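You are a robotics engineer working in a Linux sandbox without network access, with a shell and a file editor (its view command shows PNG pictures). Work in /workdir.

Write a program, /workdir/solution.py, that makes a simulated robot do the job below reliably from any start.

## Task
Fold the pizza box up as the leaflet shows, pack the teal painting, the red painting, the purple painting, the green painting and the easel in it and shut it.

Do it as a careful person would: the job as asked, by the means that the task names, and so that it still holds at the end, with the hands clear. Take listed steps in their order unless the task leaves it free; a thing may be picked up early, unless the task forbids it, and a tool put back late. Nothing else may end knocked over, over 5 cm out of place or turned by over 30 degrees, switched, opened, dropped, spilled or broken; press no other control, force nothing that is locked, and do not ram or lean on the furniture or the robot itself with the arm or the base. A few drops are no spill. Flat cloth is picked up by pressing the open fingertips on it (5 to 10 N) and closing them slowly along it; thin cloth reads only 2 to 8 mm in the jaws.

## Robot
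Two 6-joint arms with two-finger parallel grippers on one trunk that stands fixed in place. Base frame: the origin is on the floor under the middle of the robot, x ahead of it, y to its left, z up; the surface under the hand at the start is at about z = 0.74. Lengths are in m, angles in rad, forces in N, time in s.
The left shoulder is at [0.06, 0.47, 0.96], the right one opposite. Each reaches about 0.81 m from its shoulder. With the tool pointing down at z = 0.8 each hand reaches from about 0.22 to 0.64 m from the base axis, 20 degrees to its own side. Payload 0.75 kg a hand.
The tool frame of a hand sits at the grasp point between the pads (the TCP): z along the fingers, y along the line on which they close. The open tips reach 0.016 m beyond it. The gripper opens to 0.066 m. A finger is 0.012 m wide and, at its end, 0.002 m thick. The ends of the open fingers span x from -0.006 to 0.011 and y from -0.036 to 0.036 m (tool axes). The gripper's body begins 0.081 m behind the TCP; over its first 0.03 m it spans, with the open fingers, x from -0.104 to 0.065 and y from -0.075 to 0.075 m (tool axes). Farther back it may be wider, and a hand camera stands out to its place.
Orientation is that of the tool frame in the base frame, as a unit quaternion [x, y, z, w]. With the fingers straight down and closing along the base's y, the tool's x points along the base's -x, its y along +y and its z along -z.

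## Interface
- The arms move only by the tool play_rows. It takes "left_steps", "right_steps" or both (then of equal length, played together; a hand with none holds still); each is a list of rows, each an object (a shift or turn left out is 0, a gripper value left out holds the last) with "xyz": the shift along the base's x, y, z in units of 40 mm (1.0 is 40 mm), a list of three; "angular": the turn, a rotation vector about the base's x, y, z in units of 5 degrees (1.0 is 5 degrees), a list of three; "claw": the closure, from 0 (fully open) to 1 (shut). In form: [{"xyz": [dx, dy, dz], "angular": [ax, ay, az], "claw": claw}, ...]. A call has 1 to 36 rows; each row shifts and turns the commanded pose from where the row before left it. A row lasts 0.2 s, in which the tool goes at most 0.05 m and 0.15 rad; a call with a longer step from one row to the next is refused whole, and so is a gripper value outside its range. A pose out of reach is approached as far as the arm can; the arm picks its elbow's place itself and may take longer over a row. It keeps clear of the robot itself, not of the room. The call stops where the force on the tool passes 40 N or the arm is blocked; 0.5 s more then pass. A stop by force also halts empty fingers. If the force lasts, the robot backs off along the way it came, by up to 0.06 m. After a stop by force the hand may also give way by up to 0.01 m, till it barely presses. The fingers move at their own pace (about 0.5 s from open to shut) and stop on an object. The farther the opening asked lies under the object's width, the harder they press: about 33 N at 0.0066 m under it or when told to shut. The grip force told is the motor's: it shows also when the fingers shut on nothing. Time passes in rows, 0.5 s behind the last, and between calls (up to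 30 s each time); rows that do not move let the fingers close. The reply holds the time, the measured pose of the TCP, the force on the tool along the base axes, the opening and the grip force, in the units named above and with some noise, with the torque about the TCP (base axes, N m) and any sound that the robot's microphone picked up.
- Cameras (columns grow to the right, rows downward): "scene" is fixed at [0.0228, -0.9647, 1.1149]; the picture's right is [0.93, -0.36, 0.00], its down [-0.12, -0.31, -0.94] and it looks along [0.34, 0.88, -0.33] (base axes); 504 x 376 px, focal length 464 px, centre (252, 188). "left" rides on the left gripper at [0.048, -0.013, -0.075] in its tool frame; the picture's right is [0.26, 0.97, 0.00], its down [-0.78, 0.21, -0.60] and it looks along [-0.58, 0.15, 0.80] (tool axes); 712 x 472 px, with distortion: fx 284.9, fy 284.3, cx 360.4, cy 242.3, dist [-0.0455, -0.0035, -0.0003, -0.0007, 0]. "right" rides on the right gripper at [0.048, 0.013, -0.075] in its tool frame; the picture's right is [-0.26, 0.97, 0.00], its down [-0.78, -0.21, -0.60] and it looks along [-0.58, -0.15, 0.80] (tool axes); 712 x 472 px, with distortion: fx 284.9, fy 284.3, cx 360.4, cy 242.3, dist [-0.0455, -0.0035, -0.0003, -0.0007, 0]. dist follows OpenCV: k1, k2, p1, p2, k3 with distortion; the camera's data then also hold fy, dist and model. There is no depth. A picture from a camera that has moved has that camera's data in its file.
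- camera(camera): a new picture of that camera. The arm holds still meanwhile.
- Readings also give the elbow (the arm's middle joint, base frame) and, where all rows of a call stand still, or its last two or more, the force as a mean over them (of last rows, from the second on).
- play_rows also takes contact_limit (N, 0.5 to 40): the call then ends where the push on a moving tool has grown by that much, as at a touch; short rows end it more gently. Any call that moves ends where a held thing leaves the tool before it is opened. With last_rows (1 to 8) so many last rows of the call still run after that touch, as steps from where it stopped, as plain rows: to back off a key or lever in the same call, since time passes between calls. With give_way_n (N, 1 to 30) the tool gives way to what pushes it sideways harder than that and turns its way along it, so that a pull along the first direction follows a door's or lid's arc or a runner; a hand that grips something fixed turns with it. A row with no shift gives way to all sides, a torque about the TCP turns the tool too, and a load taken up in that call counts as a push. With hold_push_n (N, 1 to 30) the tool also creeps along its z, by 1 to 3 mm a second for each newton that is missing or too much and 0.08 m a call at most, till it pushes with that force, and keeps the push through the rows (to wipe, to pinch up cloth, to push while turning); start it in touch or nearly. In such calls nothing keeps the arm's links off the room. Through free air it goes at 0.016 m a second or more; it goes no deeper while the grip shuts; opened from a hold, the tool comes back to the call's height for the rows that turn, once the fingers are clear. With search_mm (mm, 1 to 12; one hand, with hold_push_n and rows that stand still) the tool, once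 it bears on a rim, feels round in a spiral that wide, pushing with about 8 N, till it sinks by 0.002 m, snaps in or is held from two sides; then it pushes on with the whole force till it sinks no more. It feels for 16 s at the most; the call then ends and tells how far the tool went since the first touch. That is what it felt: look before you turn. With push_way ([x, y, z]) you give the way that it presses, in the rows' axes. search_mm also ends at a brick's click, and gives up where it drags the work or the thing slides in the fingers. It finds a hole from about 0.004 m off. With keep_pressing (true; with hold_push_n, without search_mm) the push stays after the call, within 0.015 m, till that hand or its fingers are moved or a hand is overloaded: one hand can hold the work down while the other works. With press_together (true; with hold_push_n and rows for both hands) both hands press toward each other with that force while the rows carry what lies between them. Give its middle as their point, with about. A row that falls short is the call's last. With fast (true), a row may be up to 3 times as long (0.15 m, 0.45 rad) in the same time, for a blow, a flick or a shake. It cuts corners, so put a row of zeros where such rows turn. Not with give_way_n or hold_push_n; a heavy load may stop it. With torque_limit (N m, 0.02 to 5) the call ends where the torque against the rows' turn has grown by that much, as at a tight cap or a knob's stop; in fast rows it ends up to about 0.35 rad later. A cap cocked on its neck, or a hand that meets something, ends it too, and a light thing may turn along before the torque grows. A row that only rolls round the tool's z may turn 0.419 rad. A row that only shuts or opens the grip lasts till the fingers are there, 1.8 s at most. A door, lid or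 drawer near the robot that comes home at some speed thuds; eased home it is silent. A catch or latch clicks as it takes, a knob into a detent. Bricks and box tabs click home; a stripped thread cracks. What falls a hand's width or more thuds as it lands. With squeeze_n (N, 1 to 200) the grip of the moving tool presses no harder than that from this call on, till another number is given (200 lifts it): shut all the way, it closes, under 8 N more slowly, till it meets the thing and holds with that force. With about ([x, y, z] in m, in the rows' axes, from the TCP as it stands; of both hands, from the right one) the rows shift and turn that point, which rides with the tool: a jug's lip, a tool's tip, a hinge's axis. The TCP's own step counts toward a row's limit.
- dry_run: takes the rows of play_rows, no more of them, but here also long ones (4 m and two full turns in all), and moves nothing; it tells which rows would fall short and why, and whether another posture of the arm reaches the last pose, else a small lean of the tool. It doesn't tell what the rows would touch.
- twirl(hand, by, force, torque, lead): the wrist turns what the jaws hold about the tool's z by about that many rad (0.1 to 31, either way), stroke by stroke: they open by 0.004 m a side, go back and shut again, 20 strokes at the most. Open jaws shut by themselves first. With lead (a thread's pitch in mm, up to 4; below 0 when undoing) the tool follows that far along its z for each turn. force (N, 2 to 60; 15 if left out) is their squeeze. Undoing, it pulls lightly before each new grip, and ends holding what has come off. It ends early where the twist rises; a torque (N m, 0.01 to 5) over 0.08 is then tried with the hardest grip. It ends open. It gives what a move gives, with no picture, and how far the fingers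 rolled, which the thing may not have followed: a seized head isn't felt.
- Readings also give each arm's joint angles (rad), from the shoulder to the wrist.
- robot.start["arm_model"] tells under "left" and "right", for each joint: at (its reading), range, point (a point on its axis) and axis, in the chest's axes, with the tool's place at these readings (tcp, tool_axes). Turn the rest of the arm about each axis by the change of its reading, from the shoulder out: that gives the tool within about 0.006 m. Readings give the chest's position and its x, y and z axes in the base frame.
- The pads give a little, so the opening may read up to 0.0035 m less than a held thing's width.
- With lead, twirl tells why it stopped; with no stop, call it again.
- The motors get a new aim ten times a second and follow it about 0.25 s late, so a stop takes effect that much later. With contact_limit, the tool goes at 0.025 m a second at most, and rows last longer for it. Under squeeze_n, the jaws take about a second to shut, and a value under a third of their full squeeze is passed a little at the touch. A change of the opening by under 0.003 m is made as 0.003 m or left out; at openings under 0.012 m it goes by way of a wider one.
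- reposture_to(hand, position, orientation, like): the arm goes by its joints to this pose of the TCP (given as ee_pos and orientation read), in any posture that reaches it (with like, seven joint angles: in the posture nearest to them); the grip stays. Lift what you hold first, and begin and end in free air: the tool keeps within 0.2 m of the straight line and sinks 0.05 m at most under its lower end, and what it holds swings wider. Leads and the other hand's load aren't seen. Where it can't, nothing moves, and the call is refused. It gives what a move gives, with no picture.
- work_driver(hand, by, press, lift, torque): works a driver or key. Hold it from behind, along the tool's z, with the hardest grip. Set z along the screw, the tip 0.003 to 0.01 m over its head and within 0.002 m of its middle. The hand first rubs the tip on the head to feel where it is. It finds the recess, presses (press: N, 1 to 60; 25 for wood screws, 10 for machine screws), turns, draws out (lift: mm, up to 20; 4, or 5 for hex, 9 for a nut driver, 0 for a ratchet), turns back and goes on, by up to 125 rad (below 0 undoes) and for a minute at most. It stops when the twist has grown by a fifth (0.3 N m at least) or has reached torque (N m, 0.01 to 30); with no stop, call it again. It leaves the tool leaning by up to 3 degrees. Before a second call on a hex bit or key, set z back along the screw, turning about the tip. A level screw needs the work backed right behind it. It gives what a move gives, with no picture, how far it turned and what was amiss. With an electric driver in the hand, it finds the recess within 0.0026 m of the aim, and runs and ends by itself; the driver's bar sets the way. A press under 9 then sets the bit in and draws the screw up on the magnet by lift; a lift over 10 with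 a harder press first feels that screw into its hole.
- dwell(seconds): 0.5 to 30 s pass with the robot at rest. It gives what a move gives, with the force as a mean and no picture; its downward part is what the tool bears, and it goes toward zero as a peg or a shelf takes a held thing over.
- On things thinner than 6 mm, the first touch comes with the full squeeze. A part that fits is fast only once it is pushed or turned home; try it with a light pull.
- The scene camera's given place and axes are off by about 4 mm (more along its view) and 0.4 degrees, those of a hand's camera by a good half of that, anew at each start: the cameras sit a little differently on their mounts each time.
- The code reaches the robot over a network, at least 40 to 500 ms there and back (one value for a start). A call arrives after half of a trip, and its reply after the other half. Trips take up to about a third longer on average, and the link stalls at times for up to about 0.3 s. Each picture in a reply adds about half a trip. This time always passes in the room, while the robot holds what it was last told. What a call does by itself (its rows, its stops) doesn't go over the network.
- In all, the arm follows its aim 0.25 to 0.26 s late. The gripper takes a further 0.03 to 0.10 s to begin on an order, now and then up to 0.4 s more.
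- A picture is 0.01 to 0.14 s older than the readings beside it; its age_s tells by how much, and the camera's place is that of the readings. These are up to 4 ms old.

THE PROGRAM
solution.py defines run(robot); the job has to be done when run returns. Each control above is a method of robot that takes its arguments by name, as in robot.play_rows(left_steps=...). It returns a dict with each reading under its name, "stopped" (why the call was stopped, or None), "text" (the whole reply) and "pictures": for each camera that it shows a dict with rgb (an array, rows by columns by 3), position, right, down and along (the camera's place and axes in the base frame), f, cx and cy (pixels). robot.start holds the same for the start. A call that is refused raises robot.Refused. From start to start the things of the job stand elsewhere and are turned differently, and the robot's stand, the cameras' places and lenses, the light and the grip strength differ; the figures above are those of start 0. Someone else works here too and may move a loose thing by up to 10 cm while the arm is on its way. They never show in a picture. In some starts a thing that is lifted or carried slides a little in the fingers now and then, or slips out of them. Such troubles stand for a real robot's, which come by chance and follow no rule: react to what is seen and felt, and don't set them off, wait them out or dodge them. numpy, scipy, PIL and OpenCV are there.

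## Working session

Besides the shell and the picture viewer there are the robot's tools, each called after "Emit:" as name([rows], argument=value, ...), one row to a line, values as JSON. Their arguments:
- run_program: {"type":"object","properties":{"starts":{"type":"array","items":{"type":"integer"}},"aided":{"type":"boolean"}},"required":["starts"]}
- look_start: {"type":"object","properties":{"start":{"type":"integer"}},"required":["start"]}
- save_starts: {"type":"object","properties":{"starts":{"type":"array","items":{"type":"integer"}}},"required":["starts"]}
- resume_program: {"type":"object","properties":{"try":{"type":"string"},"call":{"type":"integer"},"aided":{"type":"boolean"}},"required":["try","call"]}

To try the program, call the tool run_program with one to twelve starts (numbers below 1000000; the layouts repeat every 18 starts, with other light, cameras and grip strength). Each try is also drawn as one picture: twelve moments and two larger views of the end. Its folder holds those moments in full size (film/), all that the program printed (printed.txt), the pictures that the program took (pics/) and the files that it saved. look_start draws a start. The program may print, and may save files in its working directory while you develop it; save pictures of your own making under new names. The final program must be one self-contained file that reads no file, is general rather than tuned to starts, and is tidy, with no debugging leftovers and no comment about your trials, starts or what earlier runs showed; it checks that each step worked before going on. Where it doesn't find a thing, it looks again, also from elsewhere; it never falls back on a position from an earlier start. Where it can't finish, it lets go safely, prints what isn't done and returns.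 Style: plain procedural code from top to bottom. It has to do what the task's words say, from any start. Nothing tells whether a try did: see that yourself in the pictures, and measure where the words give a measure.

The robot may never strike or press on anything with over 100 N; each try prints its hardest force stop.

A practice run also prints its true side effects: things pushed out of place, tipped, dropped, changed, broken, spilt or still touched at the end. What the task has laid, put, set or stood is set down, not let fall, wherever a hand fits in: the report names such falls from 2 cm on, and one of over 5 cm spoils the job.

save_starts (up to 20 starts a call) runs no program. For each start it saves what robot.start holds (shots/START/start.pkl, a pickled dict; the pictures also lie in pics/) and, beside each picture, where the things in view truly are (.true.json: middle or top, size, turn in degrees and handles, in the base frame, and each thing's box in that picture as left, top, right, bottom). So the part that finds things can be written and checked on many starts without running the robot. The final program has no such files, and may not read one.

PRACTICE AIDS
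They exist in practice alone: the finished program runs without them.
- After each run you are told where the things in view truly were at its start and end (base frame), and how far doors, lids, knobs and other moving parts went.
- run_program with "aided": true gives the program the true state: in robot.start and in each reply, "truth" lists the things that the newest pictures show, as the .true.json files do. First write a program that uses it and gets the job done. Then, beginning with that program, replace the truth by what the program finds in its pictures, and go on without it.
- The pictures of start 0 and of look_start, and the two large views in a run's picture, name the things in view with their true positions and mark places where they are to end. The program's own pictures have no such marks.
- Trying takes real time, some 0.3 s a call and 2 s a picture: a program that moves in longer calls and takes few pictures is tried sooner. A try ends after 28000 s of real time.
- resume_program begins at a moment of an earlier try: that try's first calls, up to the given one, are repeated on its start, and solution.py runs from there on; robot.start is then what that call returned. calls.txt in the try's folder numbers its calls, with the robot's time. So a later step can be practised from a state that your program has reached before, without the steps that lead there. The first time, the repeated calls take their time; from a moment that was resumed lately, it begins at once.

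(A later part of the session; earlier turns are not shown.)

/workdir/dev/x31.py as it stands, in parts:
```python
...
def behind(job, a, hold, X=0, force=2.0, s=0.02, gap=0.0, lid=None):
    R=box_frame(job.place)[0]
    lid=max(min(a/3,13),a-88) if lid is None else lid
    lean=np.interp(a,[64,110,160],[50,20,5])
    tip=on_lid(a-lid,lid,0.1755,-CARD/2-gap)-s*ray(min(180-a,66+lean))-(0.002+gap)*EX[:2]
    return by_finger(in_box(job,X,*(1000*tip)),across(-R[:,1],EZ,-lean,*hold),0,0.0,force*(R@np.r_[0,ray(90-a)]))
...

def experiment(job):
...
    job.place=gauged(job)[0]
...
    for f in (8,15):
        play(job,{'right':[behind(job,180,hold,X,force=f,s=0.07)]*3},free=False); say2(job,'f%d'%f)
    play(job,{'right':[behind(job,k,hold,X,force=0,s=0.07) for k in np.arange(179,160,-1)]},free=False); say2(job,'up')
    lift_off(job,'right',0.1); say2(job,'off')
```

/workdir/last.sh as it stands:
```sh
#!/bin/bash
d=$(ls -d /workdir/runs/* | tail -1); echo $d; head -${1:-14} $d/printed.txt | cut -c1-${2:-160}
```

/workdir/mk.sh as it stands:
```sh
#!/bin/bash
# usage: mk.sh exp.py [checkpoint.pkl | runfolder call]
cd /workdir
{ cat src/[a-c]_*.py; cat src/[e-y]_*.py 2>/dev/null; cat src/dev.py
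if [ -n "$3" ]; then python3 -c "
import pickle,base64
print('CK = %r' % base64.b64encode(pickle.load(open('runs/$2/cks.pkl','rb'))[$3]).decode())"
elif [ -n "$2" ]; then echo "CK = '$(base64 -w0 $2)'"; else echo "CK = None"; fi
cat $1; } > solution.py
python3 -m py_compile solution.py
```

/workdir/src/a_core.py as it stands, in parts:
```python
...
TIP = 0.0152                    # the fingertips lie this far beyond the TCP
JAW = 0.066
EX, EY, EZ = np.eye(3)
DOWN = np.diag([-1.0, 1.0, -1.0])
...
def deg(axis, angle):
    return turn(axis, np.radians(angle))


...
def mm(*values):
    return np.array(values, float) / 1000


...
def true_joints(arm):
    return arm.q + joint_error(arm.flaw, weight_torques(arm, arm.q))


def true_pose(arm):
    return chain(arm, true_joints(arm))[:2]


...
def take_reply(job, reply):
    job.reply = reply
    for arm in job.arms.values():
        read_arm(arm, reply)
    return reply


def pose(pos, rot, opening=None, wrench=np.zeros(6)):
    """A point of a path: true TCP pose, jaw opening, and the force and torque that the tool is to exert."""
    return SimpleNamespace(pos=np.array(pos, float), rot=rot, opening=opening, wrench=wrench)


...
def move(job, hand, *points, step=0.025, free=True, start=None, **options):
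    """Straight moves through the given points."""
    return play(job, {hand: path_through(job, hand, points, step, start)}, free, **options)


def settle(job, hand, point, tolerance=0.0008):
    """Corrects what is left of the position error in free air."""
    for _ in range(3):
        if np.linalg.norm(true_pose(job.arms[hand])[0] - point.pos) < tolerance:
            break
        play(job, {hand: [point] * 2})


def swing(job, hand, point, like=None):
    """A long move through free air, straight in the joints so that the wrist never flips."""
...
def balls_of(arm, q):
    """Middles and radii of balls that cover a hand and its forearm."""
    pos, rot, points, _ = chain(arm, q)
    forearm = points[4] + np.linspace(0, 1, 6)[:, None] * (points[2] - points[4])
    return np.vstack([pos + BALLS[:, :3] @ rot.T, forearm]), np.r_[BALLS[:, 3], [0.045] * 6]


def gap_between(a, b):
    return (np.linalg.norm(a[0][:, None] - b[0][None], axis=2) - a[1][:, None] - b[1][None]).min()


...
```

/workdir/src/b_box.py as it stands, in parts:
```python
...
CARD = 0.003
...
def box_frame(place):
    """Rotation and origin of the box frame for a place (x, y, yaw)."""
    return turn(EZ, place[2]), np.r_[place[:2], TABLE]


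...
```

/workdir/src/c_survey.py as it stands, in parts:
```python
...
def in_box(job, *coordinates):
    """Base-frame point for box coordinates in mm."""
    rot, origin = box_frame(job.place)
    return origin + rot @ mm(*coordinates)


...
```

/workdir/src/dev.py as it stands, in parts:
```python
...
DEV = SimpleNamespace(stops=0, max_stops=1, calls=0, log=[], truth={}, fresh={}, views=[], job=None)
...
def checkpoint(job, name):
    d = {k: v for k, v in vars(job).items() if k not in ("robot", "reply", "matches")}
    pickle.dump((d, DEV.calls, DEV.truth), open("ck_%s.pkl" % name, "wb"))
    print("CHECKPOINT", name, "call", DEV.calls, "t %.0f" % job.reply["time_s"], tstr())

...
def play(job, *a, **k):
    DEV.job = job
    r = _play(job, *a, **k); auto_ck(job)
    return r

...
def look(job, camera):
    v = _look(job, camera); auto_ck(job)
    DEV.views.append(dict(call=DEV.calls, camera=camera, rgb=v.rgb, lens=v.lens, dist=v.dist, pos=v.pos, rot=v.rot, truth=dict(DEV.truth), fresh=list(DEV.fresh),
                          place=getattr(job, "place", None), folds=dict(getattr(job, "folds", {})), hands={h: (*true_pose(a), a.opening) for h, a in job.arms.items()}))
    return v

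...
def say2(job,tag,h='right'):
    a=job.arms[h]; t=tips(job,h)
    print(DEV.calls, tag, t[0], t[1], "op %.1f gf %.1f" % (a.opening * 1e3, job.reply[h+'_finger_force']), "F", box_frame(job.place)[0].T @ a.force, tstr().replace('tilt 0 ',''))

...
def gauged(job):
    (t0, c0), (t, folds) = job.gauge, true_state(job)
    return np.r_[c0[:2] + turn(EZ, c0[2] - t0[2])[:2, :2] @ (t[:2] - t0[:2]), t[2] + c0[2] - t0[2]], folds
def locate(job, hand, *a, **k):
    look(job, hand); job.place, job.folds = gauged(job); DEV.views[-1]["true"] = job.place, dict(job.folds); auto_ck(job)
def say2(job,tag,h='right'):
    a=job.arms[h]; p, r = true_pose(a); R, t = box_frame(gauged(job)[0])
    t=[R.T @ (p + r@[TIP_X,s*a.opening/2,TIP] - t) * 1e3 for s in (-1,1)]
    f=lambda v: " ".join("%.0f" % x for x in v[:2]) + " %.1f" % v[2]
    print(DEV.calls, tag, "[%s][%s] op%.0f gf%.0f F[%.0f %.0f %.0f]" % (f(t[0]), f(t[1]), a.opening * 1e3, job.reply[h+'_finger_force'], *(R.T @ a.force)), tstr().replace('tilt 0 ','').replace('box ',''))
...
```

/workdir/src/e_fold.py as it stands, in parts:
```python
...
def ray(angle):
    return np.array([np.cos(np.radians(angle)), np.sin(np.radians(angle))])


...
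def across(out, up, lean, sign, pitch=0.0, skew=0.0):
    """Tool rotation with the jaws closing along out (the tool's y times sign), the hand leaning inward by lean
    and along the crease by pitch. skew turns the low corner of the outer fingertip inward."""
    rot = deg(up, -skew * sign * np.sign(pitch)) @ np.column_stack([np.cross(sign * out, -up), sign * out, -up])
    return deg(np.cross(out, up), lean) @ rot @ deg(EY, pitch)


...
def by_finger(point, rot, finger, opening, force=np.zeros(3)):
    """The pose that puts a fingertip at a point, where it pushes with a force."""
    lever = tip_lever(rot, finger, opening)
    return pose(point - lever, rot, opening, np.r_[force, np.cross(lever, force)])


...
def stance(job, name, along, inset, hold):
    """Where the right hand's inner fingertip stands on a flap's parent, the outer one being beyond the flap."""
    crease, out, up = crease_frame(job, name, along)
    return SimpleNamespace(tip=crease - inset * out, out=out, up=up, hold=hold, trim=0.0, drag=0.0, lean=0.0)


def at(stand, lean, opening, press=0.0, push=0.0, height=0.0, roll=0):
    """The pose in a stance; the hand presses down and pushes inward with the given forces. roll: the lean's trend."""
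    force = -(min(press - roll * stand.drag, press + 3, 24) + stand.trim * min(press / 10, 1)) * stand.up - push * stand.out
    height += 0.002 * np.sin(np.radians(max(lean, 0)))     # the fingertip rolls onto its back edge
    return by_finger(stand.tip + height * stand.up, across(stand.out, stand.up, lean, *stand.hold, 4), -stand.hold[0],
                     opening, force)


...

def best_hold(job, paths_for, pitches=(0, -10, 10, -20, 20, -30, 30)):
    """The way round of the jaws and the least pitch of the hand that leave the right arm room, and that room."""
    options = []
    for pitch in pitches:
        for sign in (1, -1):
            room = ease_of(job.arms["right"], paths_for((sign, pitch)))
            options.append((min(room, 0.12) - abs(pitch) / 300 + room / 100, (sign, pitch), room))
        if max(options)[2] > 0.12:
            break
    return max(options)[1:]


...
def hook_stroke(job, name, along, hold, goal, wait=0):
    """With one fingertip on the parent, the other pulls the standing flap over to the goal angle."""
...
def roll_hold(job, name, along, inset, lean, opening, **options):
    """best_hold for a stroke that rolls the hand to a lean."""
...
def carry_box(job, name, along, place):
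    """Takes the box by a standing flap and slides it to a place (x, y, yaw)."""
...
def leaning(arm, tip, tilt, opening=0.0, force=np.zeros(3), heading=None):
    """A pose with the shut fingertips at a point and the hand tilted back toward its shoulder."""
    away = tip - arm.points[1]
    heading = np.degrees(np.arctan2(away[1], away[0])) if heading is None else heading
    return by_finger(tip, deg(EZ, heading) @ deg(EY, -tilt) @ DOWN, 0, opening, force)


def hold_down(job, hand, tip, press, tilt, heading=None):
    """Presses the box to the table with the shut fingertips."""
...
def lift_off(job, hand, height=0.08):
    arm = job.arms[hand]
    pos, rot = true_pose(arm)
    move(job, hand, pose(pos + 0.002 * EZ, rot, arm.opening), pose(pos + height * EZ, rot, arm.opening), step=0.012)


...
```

Emit:
resume_program(try="067_start16", call=677, aided=true)

```text
start 16: the program ran to its end; ended at 1976 s after 10 calls; force stops 0; side effects: art box lid is still touched; picture: runs/068_start16/film.png
truly, at the start (base frame, m): pizza box middle [0.383, -0.211, 0.741], turned -171.0 degrees; teal painting middle [0.462, 0.14, 0.757], turned -74.0 degrees; pizza box inside top [0.384, -0.213, 0.743], turned -171.0 degrees; red painting middle [0.487, 0.054, 0.757], turned -73.0 degrees; purple painting middle [0.553, 0.167, 0.757], turned -75.0 degrees; green painting middle [0.579, 0.081, 0.757], turned -72.0 degrees; easel middle [0.657, 0.151, 0.758], turned -74.0 degrees; pizza box front wall middle [0.366, -0.097, 0.741], turned to -0.0 degrees (shut 90.0, open 0.0); pizza box wall top middle [0.362, -0.07, 0.741], turned to -0.0 degrees (shut 90.0, open 0.0); pizza box left side middle [0.503, -0.193, 0.741], turned to 0.0 degrees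 (shut 90.0, open 0.0); pizza box right side middle [0.264, -0.23, 0.741], turned to 0.0 degrees (shut 90.0, open 0.0); pizza box inner wall middle [0.358, -0.043, 0.741], turned to 0.0 degrees (shut 90.0, open 0.0); pizza box back wall middle [0.401, -0.326, 0.741], turned to -0.0 degrees (shut 90.0, open 0.0); pizza box left front ear middle [0.485, -0.077, 0.741], turned to -0.0 degrees (shut 90.0, open 0.0); pizza box right front ear middle [0.246, -0.114, 0.741], turned to -0.0 degrees (shut 90.0, open 0.0); pizza box left back ear middle [0.52, -0.307, 0.741], turned to 0.0 degrees (shut 90.0, open 0.0)
truly, at the end (base frame, m): pizza box middle [0.373, -0.119, 0.742], turned -178.0 degrees; teal painting middle [0.462, 0.141, 0.757], turned -74.0 degrees; pizza box inside top [0.373, -0.12, 0.743], turned -178.0 degrees; red painting middle [0.487, 0.055, 0.757], turned -73.0 degrees; purple painting middle [0.553, 0.168, 0.757], turned -75.0 degrees; green painting middle [0.579, 0.082, 0.757], turned -72.0 degrees; easel middle [0.657, 0.151, 0.758], turned -74.0 degrees; pizza box lid flap middle [0.373, -0.112, 0.915], turned to 92.4 degrees (shut 90.0, open 0.0); pizza box lid middle [0.375, -0.177, 0.857], turned to 56.3 degrees (shut 90.0, open 0.0); pizza box left lid wing middle [0.465, -0.157, 0.849], turned to 95.4 degrees (shut 90.0, open 0.0); pizza box wall top middle [0.37, -0.03, 0.789], turned to 90.8 degrees (shut 90.0, open 0.0); pizza box front wall middle [0.37, -0.027, 0.766], turned to 89.4 degrees (shut 90.0, open 0.0); pizza box inner wall middle [0.37, -0.034, 0.766], turned to 88.4 degrees (shut 90.0, open 0.0); pizza box right side middle [0.276, -0.122, 0.766], turned to 89.2 degrees (shut 90.0, open 0.0); pizza box left side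 middle [0.47, -0.115, 0.766], turned to 89.2 degrees (shut 90.0, open 0.0); pizza box left back ear middle [0.446, -0.205, 0.766], turned to 88.0 degrees (shut 90.0, open 0.0)
truly, parts that move: pizza box front wall turns from 90 (shut) to 0 (open) degrees: -0 at the start, -0 to 89.4 on the way, 89.4 at the end; pizza box wall top turns from 90 (shut) to 0 (open) degrees: -0 at the start, -0 to 90.8 on the way, 90.8 at the end; pizza box left side turns from 90 (shut) to 0 (open) degrees: 0 at the start, 0 to 89.2 on the way, 89.2 at the end; pizza box right side turns from 90 (shut) to 0 (open) degrees: 0 at the start, 0 to 89.2 on the way, 89.2 at the end; pizza box inner wall turns from 90 (shut) to 0 (open) degrees: 0 at the start, 0 to 90 on the way, 88.4 at the end; pizza box back wall turns from 90 (shut) to 0 (open) degrees: -0 at the start, -0.1 to 90.6 on the way, 88.6 at the end; pizza box left front ear turns from 90 (shut) to 0 (open) degrees: -0 at the start, -0 to -0 on the way, -0 at the end; pizza box right front ear turns from 90 (shut) to 0 (open) degrees: -0 at the start, -0 to -0 on the way, -0 at the end
678 160 [32 -9 82.7][32 -9 82.7] op0 gf26 F[-6 -3 2] 368 -142 y6 t0 | be90,88 w95,94,92 L90,70
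679 165 [33 -15 74.2][33 -15 74.2] op0 gf26 F[0 0 4] 368 -142 y6 t0 | be90,88 w95,94,92 L90,74
680 170 [34 -16 70.4][34 -16 70.4] op0 gf26 F[5 3 14] 368 -142 y6 t0 | be90,88 w95,94,92 L90,76
681 174 [34 -16 70.3][34 -16 70.3] op0 gf26 F[-3 -2 18] 368 -142 y6 t0 | be90,88 w95,94,92 L90,76
682 177 [34 -16 70.3][34 -16 70.3] op0 gf26 F[-12 -10 21] 372 -138 y6 t0 | be90,88 w95,94,92 L90,76
683 180 [34 -16 70.2][34 -16 70.2] op0 gf25 F[-12 -14 25] 377 -128 y5 t0 | be90,88 w95,94,92 L91,76
684 f8 [34 -15 70.2][34 -15 70.2] op0 gf26 F[-12 -14 26] 379 -124 y5 t0 | be90,88 w95,94,92 L91,76
685 f15 [34 -15 70.0][34 -15 70.0] op0 gf26 F[-10 -11 35] 379 -124 y5 t0 | be90,88 w95,94,92 L91,76
686 up [29 -16 85.8][29 -16 85.8] op0 gf26 F[10 8 -3] 374 -119 y2 t0 | be90,88 w95,94,92 L89,69
687 off [32 -16 185.7][32 -16 185.7] op0 gf26 F[2 2 -4] 373 -119 y2 t0 | be90,88 w95,94,92 L89,56
```

```bash
cd /workdir; python3 - <<'EOF'
s=open('dev/x30.py').read()
s=s[:s.index('def experiment')]+'''
def experiment(job):
    DEV.max_stops=0; hold=(-1,15); X=40; L=job.arms['left']
    job.place=gauged(job)[0]
    def go(a,b):
        play(job,{'right':[behind(job,k,hold,X,force=4,s=0.07) for k in np.arange(a+1,b+0.1,1)]},free=False); say2(job,'%d'%b)
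    go(155,163); go(163,168); go(168,172)
    pos,rot=true_pose(L); move(job,'left',pose(pos+0.002*EZ,rot,0),pose(pos+0.005*EZ-0.06*rot[:,2],rot,0),step=0.012); say2(job,'left off')
    go(172,176); go(176,180)
    for f in (8,15):
        play(job,{'right':[behind(job,180,hold,X,force=f,s=0.07)]*3},free=False); say2(job,'f%d'%f)
    play(job,{'right':[behind(job,k,hold,X,force=0,s=0.07) for k in np.arange(179,160,-1)]},free=False); say2(job,'up')
    lift_off(job,'right',0.1); say2(job,'off')
'''
open('dev/x31.py','w').write(s)
EOF
./mk.sh dev/x31.py 067_start16 676
```

```text
(no output)
```

Emit:
resume_program(try="067_start16", call=676, aided=true)

```text
start 16: the program ran to its end; ended at 1970 s after 10 calls; force stops 0; side effects: none; picture: runs/069_start16/film.png
truly, at the start (base frame, m): pizza box middle [0.383, -0.211, 0.741], turned -171.0 degrees; teal painting middle [0.462, 0.14, 0.757], turned -74.0 degrees; pizza box inside top [0.384, -0.213, 0.743], turned -171.0 degrees; red painting middle [0.487, 0.054, 0.757], turned -73.0 degrees; purple painting middle [0.553, 0.167, 0.757], turned -75.0 degrees; green painting middle [0.579, 0.081, 0.757], turned -72.0 degrees; easel middle [0.657, 0.151, 0.758], turned -74.0 degrees; pizza box front wall middle [0.366, -0.097, 0.741], turned to -0.0 degrees (shut 90.0, open 0.0); pizza box wall top middle [0.362, -0.07, 0.741], turned to -0.0 degrees (shut 90.0, open 0.0); pizza box left side middle [0.503, -0.193, 0.741], turned to 0.0 degrees (shut 90.0, open 0.0); pizza box right side middle [0.264, -0.23, 0.741], turned to 0.0 degrees (shut 90.0, open 0.0); pizza box inner wall middle [0.358, -0.043, 0.741], turned to 0.0 degrees (shut 90.0, open 0.0); pizza box back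 wall middle [0.401, -0.326, 0.741], turned to -0.0 degrees (shut 90.0, open 0.0); pizza box left front ear middle [0.485, -0.077, 0.741], turned to -0.0 degrees (shut 90.0, open 0.0); pizza box right front ear middle [0.246, -0.114, 0.741], turned to -0.0 degrees (shut 90.0, open 0.0); pizza box left back ear middle [0.52, -0.307, 0.741], turned to 0.0 degrees (shut 90.0, open 0.0)
truly, at the end (base frame, m): pizza box middle [0.369, -0.141, 0.741], turned -172.0 degrees; teal painting middle [0.462, 0.14, 0.757], turned -74.0 degrees; pizza box inside top [0.369, -0.143, 0.743], turned -172.0 degrees; red painting middle [0.487, 0.054, 0.757], turned -73.0 degrees; purple painting middle [0.553, 0.167, 0.757], turned -75.0 degrees; green painting middle [0.579, 0.081, 0.757], turned -72.0 degrees; easel middle [0.657, 0.151, 0.758], turned -74.0 degrees; pizza box lid flap middle [0.377, -0.196, 0.937], turned to 97.8 degrees (shut 90.0, open 0.0); pizza box wall top middle [0.357, -0.053, 0.789], turned to 90.9 degrees (shut 90.0, open 0.0); pizza box front wall middle [0.356, -0.05, 0.766], turned to 89.4 degrees (shut 90.0, open 0.0); pizza box left lid wing middle [0.47, -0.206, 0.86], turned to 95.4 degrees (shut 90.0, open 0.0); pizza box inner wall middle [0.357, -0.057, 0.766], turned to 88.3 degrees (shut 90.0, open 0.0); pizza box lid middle [0.383, -0.238, 0.862], turned to 54.5 degrees (shut 90.0, open 0.0); pizza box right side middle [0.273, -0.155, 0.766], turned to 89.4 degrees (shut 90.0, open 0.0); pizza box right lid wing middle [0.291, -0.232, 0.86], turned to 94.1 degrees (shut 90.0, open 0.0); pizza box left side middle [0.465, -0.127, 0.766], turned to 89.4 degrees (shut 90.0, open 0.0)
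truly, parts that move: pizza box front wall turns from 90 (shut) to 0 (open) degrees: -0 at the start, -0 to 89.4 on the way, 89.4 at the end; pizza box wall top turns from 90 (shut) to 0 (open) degrees: -0 at the start, -0 to 90.9 on the way, 90.9 at the end; pizza box left side turns from 90 (shut) to 0 (open) degrees: 0 at the start, 0 to 89.4 on the way, 89.4 at the end; pizza box right side turns from 90 (shut) to 0 (open) degrees: 0 at the start, 0 to 89.4 on the way, 89.4 at the end; pizza box inner wall turns from 90 (shut) to 0 (open) degrees: 0 at the start, 0 to 90 on the way, 88.3 at the end; pizza box back wall turns from 90 (shut) to 0 (open) degrees: -0 at the start, -0.1 to 90.5 on the way, 85.5 at the end; pizza box left front ear turns from 90 (shut) to 0 (open) degrees: -0 at the start, -0 to -0 on the way, -0 at the end; pizza box right front ear turns from 90 (shut) to 0 (open) degrees: -0 at the start, -0 to -0 on the way, -0 at the end
677 163 [36 2 85.0][36 2 85.0] op0 gf26 F[-6 -5 4] 369 -145 y6 t0 | be90,88 w95,94,98 L36,71
678 168 [35 5 73.4][35 5 73.4] op0 gf26 F[-8 -7 2] 369 -145 y6 t0 | be90,88 w95,94,105 L36,78
679 172 [35 6 65.7][35 6 65.7] op0 gf26 F[-8 -7 3] 369 -145 y6 t0 | be90,88 w95,94,108 L36,83
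680 left off [35 7 65.0][35 7 65.0] op0 gf26 F[-6 -5 3] 369 -145 y6 t0 | be90,88 w95,94,98 L90,83
681 176 [35 8 60.1][35 8 60.1] op0 gf26 F[0 0 4] 369 -145 y6 t0 | be90,88 w95,94,98 L90,85
682 180 [34 9 52.0][34 9 52.0] op0 gf26 F[-2 -2 4] 369 -145 y6 t0 | be90,88 w95,94,98 L90,90
683 f8 [35 8 50.9][35 8 50.9] op0 gf26 F[-3 -2 3] 369 -145 y6 t0 | be90,88 w95,94,98 L90,91
684 f15 [35 8 47.7][35 8 47.7] op0 gf26 F[-3 -3 12] 368 -146 y6 t0 | be90,88 w95,94,98 L90,92
685 up [35 5 87.5][35 5 87.5] op0 gf26 F[10 7 -4] 369 -145 y7 t0 | be89,88 w95,94,98 L86,76
686 off [36 2 186.9][36 2 186.9] op0 gf26 F[3 2 -4] 369 -141 y8 t0 | be89,88 w95,94,98 L86,54
```

```bash
cd /workdir; cat > src/g_lid.py <<'EOF'


# ---------------------------------------------------------------- the lid

def on_lid(back, lid, reach, inside=0.0):
    """(y, z) in the box frame of a point of the lid, reach from its crease."""
    return mm(-91.5, 1.5) + 0.0481 * ray(180 - back) + reach * ray(180 - back - lid) + inside * ray(90 - back - lid)


def shared(angle):
    """How the back wall's crease and the lid's share a turn of the lid."""
    lid = max(min(angle / 3, 13), angle - 89)
    return angle - lid, lid


def lift_lid(job, end):
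    """Pinches the lid's flap and lifts the lid, so that it stays far enough off the table to get behind it."""
    out, flap = -box_frame(job.place)[0][:, 1], job.folds["flap"]

    def grip(angle, hold, opening, reach=0.018):
        point = on_lid(*shared(angle), 0.174) + reach * ray(180 - angle - flap)
        return by_finger(in_box(job, 0, *(1000 * point)), across(out, EZ, flap - 90 + 0.95 * angle, *hold), 0, opening)

    start = job.folds["back"] + job.folds["lid"]
    hold, room = best_hold(job, lambda hold: [grip(start, hold, 0, 0.08)] + [grip(a, hold, 0) for a in np.linspace(start, end, 5)],
                           other=balls_now(job, "left"))
    print(hold, room)
    swing(job, "right", grip(start, hold, 0.03, 0.08))
    move(job, "right", grip(start, hold, 0.03), step=0.012)
    play(job, {"right": [grip(start, hold, 0)] * 8}, free=False, squeeze_n=25)
    play(job, {"right": [grip(a, hold, 0) for a in np.arange(start + 2, end + 1, 2)]}, free=False)
    take_reply(job, job.robot.dwell(seconds=3))
    say2(job, "lifted")
    play(job, {"right": [grip(a, hold, 0) for a in np.arange(end, 29, -3)]}, free=False)
    play(job, {"right": [grip(30, hold, 0.04)] * 3}, free=False, squeeze_n=200)
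    move(job, "right", grip(30, hold, 0.04, 0.08), step=0.012)


def behind_lid(job, angle, hold, along, back_off=0.02, push=2.0, opening=0.0, lean=None, folds=None):
    """The pose with the right hand's front fingertip on the lid's outer face, back_off from its end.
    While the lid is low, the lid's end rides on the finger's slope instead."""
    rot = box_frame(job.place)[0]
    lean = np.interp(angle, [64, 110, 160], [50, 22, 15]) if lean is None else lean
    tip = on_lid(*(folds or shared(angle)), 0.1755, -CARD / 2) - back_off * ray(min(180 - angle, 66 + lean)) - mm(2, 0)
    return by_finger(in_box(job, along, *(1000 * tip)), across(-rot[:, 1], EZ, -lean, *hold), -hold[0], opening,
                     push * rot @ np.r_[0, ray(90 - angle)])


def get_behind_lid(job, hold, along):
    back = -box_frame(job.place)[0][:, 1]
    point = behind_lid(job, job.folds["back"] + job.folds["lid"], hold, along, push=0, folds=(job.folds["back"], job.folds["lid"]))
    swing(job, "right", pose(point.pos + 0.05 * back + 0.1 * EZ, point.rot, 0.0))
    move(job, "right", pose(point.pos + 0.035 * back, point.rot, 0.0), point, step=0.012)


def on_flap(job, along, angle, flap, reach, push, gap=0.0):
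    """The pose with the front corner of the left hand's fingertips on the outer face of the lid's flap."""
    rot = box_frame(job.place)[0]
    tool = rot @ deg(EZ, -90) @ deg(EY, -45) @ DOWN
    normal = ray(90 - angle - flap)
    point = on_lid(87, angle - 87, 0.174) + reach * ray(180 - angle - flap) - (CARD / 2 + gap) * normal
    lever, force = tool @ [-0.002, 0, TIP], push * rot @ np.r_[0, normal]
    return pose(in_box(job, along, *(1000 * point)) - lever, tool, 0.0, np.r_[force, np.cross(lever, force)])
EOF
python3 - <<'EOF'
s=open('src/e_fold.py').read()
s=s.replace("def best_hold(job, paths_for, pitches=(0, -10, 10, -20, 20, -30, 30)):","def best_hold(job, paths_for, pitches=(0, -10, 10, -20, 20, -30, 30), other=None):").replace('paths_for((sign, pitch)))','paths_for((sign, pitch)), other)')
open('src/e_fold.py','w').write(s)
s=open('src/a_core.py').read()
s=s.replace('''def gap_between(a, b):''','''def balls_now(job, hand):
    return balls_of(job.arms[hand], true_joints(job.arms[hand]))


def gap_between(a, b):''')
open('src/a_core.py','w').write(s)
EOF
cat > dev/x32.py <<'EOF'
def raise_lid(job):
    hold_down(job,'left',in_box(job,-30,5,3),15,30)
    lift_lid(job,74); job.place, job.folds = gauged(job); say2(job,'released')
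    a0=job.folds['back']+job.folds['lid']
    hold,room=best_hold(job,lambda h:[behind_lid(job,a,h,0) for a in np.linspace(a0,99,6)],other=balls_now(job,'left')); print(hold,room)
    get_behind_lid(job,hold,0)
    play(job,{'right':[behind_lid(job,k,hold,0) for k in np.arange(a0+2,100,2)]},free=False); say2(job,'99')
    take_reply(job,job.robot.dwell(seconds=3))
    play(job,{'right':[behind_lid(job,k,hold,0,push=0) for k in np.arange(98,30,-3)]},free=False); say2(job,'down')
    pos,rot=true_pose(job.arms['right']); move(job,'right',pose(pos-0.04*box_frame(job.place)[0][:,1]+0.03*EZ,rot,0))
    lift_off(job,'left',0.1); checkpoint(job,'raised')
def close(job):
    L=job.arms['left']; R=box_frame(job.place)[0]; XL=-15; X=15
    def anchor_pose(h,f=0): return leaning(L,in_box(job,XL,88,51)+h*EZ,45,force=-f*EZ,heading=np.degrees(job.place[2])-90)
    hold_down(job,'left',in_box(job,XL,88,51),18,45,np.degrees(job.place[2])-90)
    job.place, job.folds = gauged(job); a0=job.folds['back']+job.folds['lid']
    S=lambda k: np.interp(k,[85,130,148],[0.02,0.07,0.125]); O=lambda k: np.interp(k,[100,140],[0,0.063])
    P=lambda k: 0.28/(0.1755-S(k)) if k>80 else 2
    def straddle(k,h,push=6): return behind_lid(job,k,h,X,0.125,push,0.063,43-(k-150)*0.55)
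    hold,room=best_hold(job,lambda h:[behind_lid(job,a,h,X,S(a),0,O(a)) for a in np.linspace(a0,148,9)]+[straddle(150,h),straddle(172,h)],other=balls_now(job,'left')); print(hold,room)
    get_behind_lid(job,hold,X)
    for a,b in ((a0,100),(100,130),(130,148)):
        play(job,{'right':[behind_lid(job,k,hold,X,S(k),P(k),O(k)) for k in np.arange(a+1,b+0.1,1.5 if b<135 else 1)]},free=False); say2(job,'%d'%b)
    move(job,'right',straddle(150,hold),step=0.005,free=False); say2(job,'straddle')
    f0=job.folds['flap']; pre=on_flap(job,XL,150,f0,0.024,0,0.01)
    pos,rot=true_pose(L); move(job,'left',pose(pos+0.003*EZ,rot,0),pose(pos+0.01*EZ+0.04*R[:,1],rot,0),pose(pre.pos+0.03*R[:,1],pre.rot,0),pre,step=0.012); settle(job,'left',pre); say2(job,'pre','left')
    F=lambda f: np.clip((f-f0)/40,0,1)*10
    for a,b in ((f0-10,75),(75,90),(90,101)):
        play(job,{'left':[on_flap(job,XL,np.interp(f,[f0,101],[150,156]),f,0.024,F(f)) for f in np.r_[np.arange(a,b,2.5),b]]},free=False); say2(job,'f%d'%b,'left')
    for a,b in ((156,163),(163,169)):
        ks=np.arange(a+1,b+0.1,1)
        play(job,{'left':[on_flap(job,XL,k,101,0.024,10) for k in ks],'right':[straddle(k-2,hold) for k in ks]},free=False); say2(job,'a%d'%b,'left')
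    play(job,{'right':[straddle(k,hold,8) for k in np.arange(168,176)]},free=False); say2(job,'175')
    pos,rot=true_pose(L); move(job,'left',pose(pos+0.003*EZ+0.01*R[:,1],rot,0),pose(pos+0.01*EZ-0.06*rot[:,2],rot,0),step=0.008); say2(job,'left off')
    lift_off(job,'right',0.08); say2(job,'right off'); job.place=gauged(job)[0]
    hold_down(job,'right',in_box(job,0,55,57),12,10); say2(job,'pressed'); take_reply(job,job.robot.dwell(seconds=4))
    lift_off(job,'right',0.1); say2(job,'off'); take_reply(job,job.robot.dwell(seconds=20)); look(job,'right'); say2(job,'20s')
def experiment(job):
    DEV.max_stops=1; look(job,'scene')
    job.place, job.folds = gauged(job)
    carry_box(job,'far side',-20,np.array([0.385,-0.15,0.1])); locate(job,'right')
    for name,along in (('near wing',-225),('far wing',-225)):
        hold,room=roll_hold(job,name,along,0.04,42,0.01)
        swing(job,'right',at(stance(job,name,along,0.012,hold),0,JAW,height=0.09)); locate(job,'right')
        hook_stroke(job,name,along,hold,162,4)
    locate(job,'right'); checkpoint(job,'wings')
    raise_lid(job); close(job)
EOF
./mk.sh dev/x32.py 061_start16 597
```

```text
(no output)
```

Emit:
resume_program(try="061_start16", call=597, aided=true)

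```text
start 16: the program ran to its end; ended at 1953 s after 75 calls; force stops 2, the hardest at 51 N; side effects: art box flap is still touched; picture: runs/070_start16/film.png
truly, at the start (base frame, m): pizza box middle [0.383, -0.211, 0.741], turned -171.0 degrees; teal painting middle [0.462, 0.14, 0.757], turned -74.0 degrees; pizza box inside top [0.384, -0.213, 0.743], turned -171.0 degrees; red painting middle [0.487, 0.054, 0.757], turned -73.0 degrees; purple painting middle [0.553, 0.167, 0.757], turned -75.0 degrees; green painting middle [0.579, 0.081, 0.757], turned -72.0 degrees; easel middle [0.657, 0.151, 0.758], turned -74.0 degrees; pizza box front wall middle [0.366, -0.097, 0.741], turned to -0.0 degrees (shut 90.0, open 0.0); pizza box wall top middle [0.362, -0.07, 0.741], turned to -0.0 degrees (shut 90.0, open 0.0); pizza box left side middle [0.503, -0.193, 0.741], turned to 0.0 degrees (shut 90.0, open 0.0); pizza box right side middle [0.264, -0.23, 0.741], turned to 0.0 degrees (shut 90.0, open 0.0); pizza box inner wall middle [0.358, -0.043, 0.741], turned to 0.0 degrees (shut 90.0, open 0.0); pizza box back wall middle [0.401, -0.326, 0.741], turned to -0.0 degrees (shut 90.0, open 0.0); pizza box left front ear middle [0.485, -0.077, 0.741], turned to -0.0 degrees (shut 90.0, open 0.0); pizza box right front ear middle [0.246, -0.114, 0.741], turned to -0.0 degrees (shut 90.0, open 0.0); pizza box left back ear middle [0.52, -0.307, 0.741], turned to 0.0 degrees (shut 90.0, open 0.0)
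truly, at the end (base frame, m): pizza box middle [0.365, -0.135, 0.742], turned -174.0 degrees; teal painting middle [0.462, 0.141, 0.757], turned -74.0 degrees; pizza box inside top [0.365, -0.136, 0.743], turned -174.0 degrees; red painting middle [0.487, 0.054, 0.757], turned -73.0 degrees; purple painting middle [0.553, 0.167, 0.757], turned -75.0 degrees; green painting middle [0.578, 0.081, 0.757], turned -72.0 degrees; easel middle [0.657, 0.151, 0.758], turned -74.0 degrees; pizza box lid flap middle [0.356, -0.05, 0.857], turned to -3.1 degrees (shut 90.0, open 0.0); pizza box wall top middle [0.356, -0.046, 0.79], turned to 89.7 degrees (shut 90.0, open 0.0); pizza box front wall middle [0.356, -0.043, 0.766], turned to 89.4 degrees (shut 90.0, open 0.0); pizza box inner wall middle [0.356, -0.05, 0.766], turned to 89.5 degrees (shut 90.0, open 0.0); pizza box lid middle [0.366, -0.149, 0.819], turned to 74.5 degrees (shut 90.0, open 0.0); pizza box left front ear middle [0.423, -0.04, 0.766], turned to 89.6 degrees (shut 90.0, open 0.0); pizza box right front ear middle [0.289, -0.053, 0.766], turned to 89.6 degrees (shut 90.0, open 0.0); pizza box left lid wing middle [0.456, -0.13, 0.803], turned to 92.1 degrees (shut 90.0, open 0.0); pizza box right lid wing middle [0.275, -0.149, 0.803], turned to 93.7 degrees (shut 90.0, open 0.0)
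truly, parts that move: pizza box front wall turns from 90 (shut) to 0 (open) degrees: -0 at the start, -2.1 to 92.7 on the way, 89.4 at the end; pizza box wall top turns from 90 (shut) to 0 (open) degrees: -0 at the start, -0.2 to 94.2 on the way, 89.7 at the end; pizza box left side turns from 90 (shut) to 0 (open) degrees: 0 at the start, 0 to 142.1 on the way, 89.2 at the end; pizza box right side turns from 90 (shut) to 0 (open) degrees: 0 at the start, 0 to 139.8 on the way, 89.2 at the end; pizza box inner wall turns from 90 (shut) to 0 (open) degrees: 0 at the start, 0 to 109.8 on the way, 89.5 at the end; pizza box back wall turns from 90 (shut) to 0 (open) degrees: -0 at the start, -0.7 to 90.6 on the way, 63 at the end; pizza box left front ear turns from 90 (shut) to 0 (open) degrees: -0 at the start, -16.2 to 144.6 on the way, 89.6 at the end; pizza box right front ear turns from 90 (shut) to 0 (open) degrees: -0 at the start, -13.5 to 144.8 on the way, 89.6 at the end
y6 t0 | be82,83 w159,95,54
CHECKPOINT wings call 624 t 1786 384 -149 y6 t0 | be82,83 w93,95,54
627 hold tilt 30 [-27 -0 7.0][-27 -0 7.0] op0 gf26 F[-2 5 17] 383 -148 y6 t0 | be82,83 w93,95,54
(-1, 0) 0.5
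633 lifted [1 -153 225.0][1 -151 224.0] op2 gf34 F[-6 -5 -2] 383 -148 y6 t0 | be82,87 w93,95,50 L61,14
636 released [1 -316 181.3][1 -276 186.6] op40 gf0 F[1 1 -6] 383 -147 y6 t0 | be82,84 w93,95,54 L24,2
(-1, 0) 0.45234139773229154
640 99 [-0 -70 203.4][-0 -70 203.4] op0 gf26 F[-7 -3 -1] 383 -147 y6 t0 | be82,90 w93,95,54 L88,12
642 down [-1 -279 93.3][-1 -279 93.3] op0 gf26 F[-6 3 3] 383 -147 y6 t0 | be82,85 w93,95,54 L38,3
CHECKPOINT raised call 644 t 1854 383 -147 y6 t0 | be82,85 w93,95,54 L38,3
647 hold tilt 45 [-15 85 55.5][-15 85 55.5] op0 gf26 F[2 -6 18] 383 -147 y6 t0 | be82,85 w93,95,54 L38,3
(-1, 0) 0.5
651 100 [14 -72 187.7][14 -72 187.7] op0 gf26 F[-7 -3 0] 383 -147 y6 t0 | be82,85 w93,95,54 L38,10
652 130 [16 -69 119.5][16 -26 135.1] op46 gf0 F[0 -1 5] 383 -146 y6 t0 | be82,85 w93,95,54 L38,39
653 148 [14 -108 61.1][13 -49 79.0] op62 gf0 F[1 1 7] 383 -146 y6 t0 | be90,85 w93,95,54 L90,57
654 straddle [15 -95 33.8][14 -50 75.4] op62 gf1 F[-0 0 5] 383 -146 y6 t0 | be90,85 w93,95,54 L90,60
657 pre [-14 87 132.7][-14 87 132.7] op0 gf26 F[5 -7 -4] 383 -146 y6 t0 | be90,90 w93,95,54 L90,60
658 f75 [-13 85 109.1][-13 85 109.1] op0 gf26 F[-4 9 3] 382 -148 y6 t0 | be90,90 w93,95,68 L90,65
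659 f90 [-14 81 104.3][-14 81 104.3] op0 gf26 F[-3 9 6] 382 -148 y7 t0 | be89,89 w93,95,71 L85,71
660 f101 [-13 76 104.2][-13 76 104.2] op0 gf26 F[-5 12 4] 383 -149 y7 t0 | be89,89 w93,95,87 L84,71
661 a163 [-12 83 87.3][-12 83 87.3] op0 gf26 F[-1 7 3] 385 -155 y7 t0 | be89,89 w93,95,75 L86,78
662 a169 [-11 81 74.7][-11 81 74.7] op0 gf26 F[-0 2 4] 384 -155 y7 t0 | be89,89 w93,95,55 L88,84
663 175 [12 -96 22.5][13 -42 52.6] op62 gf2 F[-4 -5 11] 382 -153 y7 t0 | be90,90 w93,95,34 L90,86
664 left off [11 -96 22.6][13 -42 52.6] op62 gf1 F[-4 -4 10] 382 -153 y7 t0 | be90,90 w92,95,33 L91,87
665 right off [10 -120 101.4][12 -67 131.2] op61 gf0 F[1 1 -6] 379 -128 y8 t0 | be88,90 w92,94,42 L63,58
668 hold tilt 10 [8 64 53.0][8 64 53.0] op0 gf23 F[4 6 9] 366 -135 y6 t0 | be88,90 w92,94,-15 L63,92
668 pressed [8 64 53.0][8 64 53.0] op0 gf23 F[4 6 9] 366 -135 y6 t0 | be88,90 w92,94,-15 L63,92
670 off [7 67 149.5][7 67 149.5] op0 gf23 F[3 2 -6] 365 -135 y6 t0 | be88,90 w92,94,-3 L63,75
672 20s [8 68 155.3][8 68 155.3] op0 gf23 F[3 4 -3] 365 -135 y6 t0 | be88,90 w92,94,-3 L63,74
```

```bash
cd /workdir; ./last.sh 14 200
```

```text
/workdir/runs/070_start16
610 hook 162 op 14.8 [-53 -226 2.7][-62 -226 11.1] op13 gf0 F[-11 -2 25] 387 -148 y6 t0 | be82,83 w81,162,54
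621 hook 162 op 14.8 [64 -228 12.2][54 -229 3.1] op14 gf0 F[8 -1 18] 386 -148 y6 t0 | be82,83 w159,95,54
CHECKPOINT wings call 624 t 1786 384 -149 y6 t0 | be82,83 w93,95,54
627 hold tilt 30 [-27 -0 7.0][-27 -0 7.0] op0 gf26 F[-2 5 17] 383 -148 y6 t0 | be82,83 w93,95,54
(-1, 0) 0.5
633 lifted [1 -153 225.0][1 -151 224.0] op2 gf34 F[-6 -5 -2] 383 -148 y6 t0 | be82,87 w93,95,50 L61,14
636 released [1 -316 181.3][1 -276 186.6] op40 gf0 F[1 1 -6] 383 -147 y6 t0 | be82,84 w93,95,54 L24,2
(-1, 0) 0.45234139773229154
640 99 [-0 -70 203.4][-0 -70 203.4] op0 gf26 F[-7 -3 -1] 383 -147 y6 t0 | be82,90 w93,95,54 L88,12
642 down [-1 -279 93.3][-1 -279 93.3] op0 gf26 F[-6 3 3] 383 -147 y6 t0 | be82,85 w93,95,54 L38,3
CHECKPOINT raised call 644 t 1854 383 -147 y6 t0 | be82,85 w93,95,54 L38,3
647 hold tilt 45 [-15 85 55.5][-15 85 55.5] op0 gf26 F[2 -6 18] 383 -147 y6 t0 | be82,85 w93,95,54 L38,3
(-1, 0) 0.5
651 100 [14 -72 187.7][14 -72 187.7] op0 gf26 F[-7 -3 0] 383 -147 y6 t0 | be82,85 w93,95,54 L38,10
```

```bash
cd /workdir; ls; wc -l src/*.py; cat mk.sh last.sh; ls runs | tail -5
```

```text
__pycache__
dev
last.sh
mk.sh
pics
runs
shots
solution.py
src
start0
tmp
  358 src/a_core.py
  249 src/b_box.py
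   63 src/c_survey.py
  139 src/dev.py
  348 src/e_fold.py
   63 src/g_lid.py
 1220 total
#!/bin/bash
# usage: mk.sh exp.py [checkpoint.pkl | runfolder call]
cd /workdir
{ cat src/[a-c]_*.py; cat src/[e-y]_*.py 2>/dev/null; cat src/dev.py
if [ -n "$3" ]; then python3 -c "
import pickle,base64
print('CK = %r' % base64.b64encode(pickle.load(open('runs/$2/cks.pkl','rb'))[$3]).decode())"
elif [ -n "$2" ]; then echo "CK = '$(base64 -w0 $2)'"; else echo "CK = None"; fi
cat $1; } > solution.py
python3 -m py_compile solution.py
#!/bin/bash
d=$(ls -d /workdir/runs/* | tail -1); echo $d; head -${1:-14} $d/printed.txt | cut -c1-${2:-160}
066_start16
067_start16
068_start16
069_start16
070_start16
```

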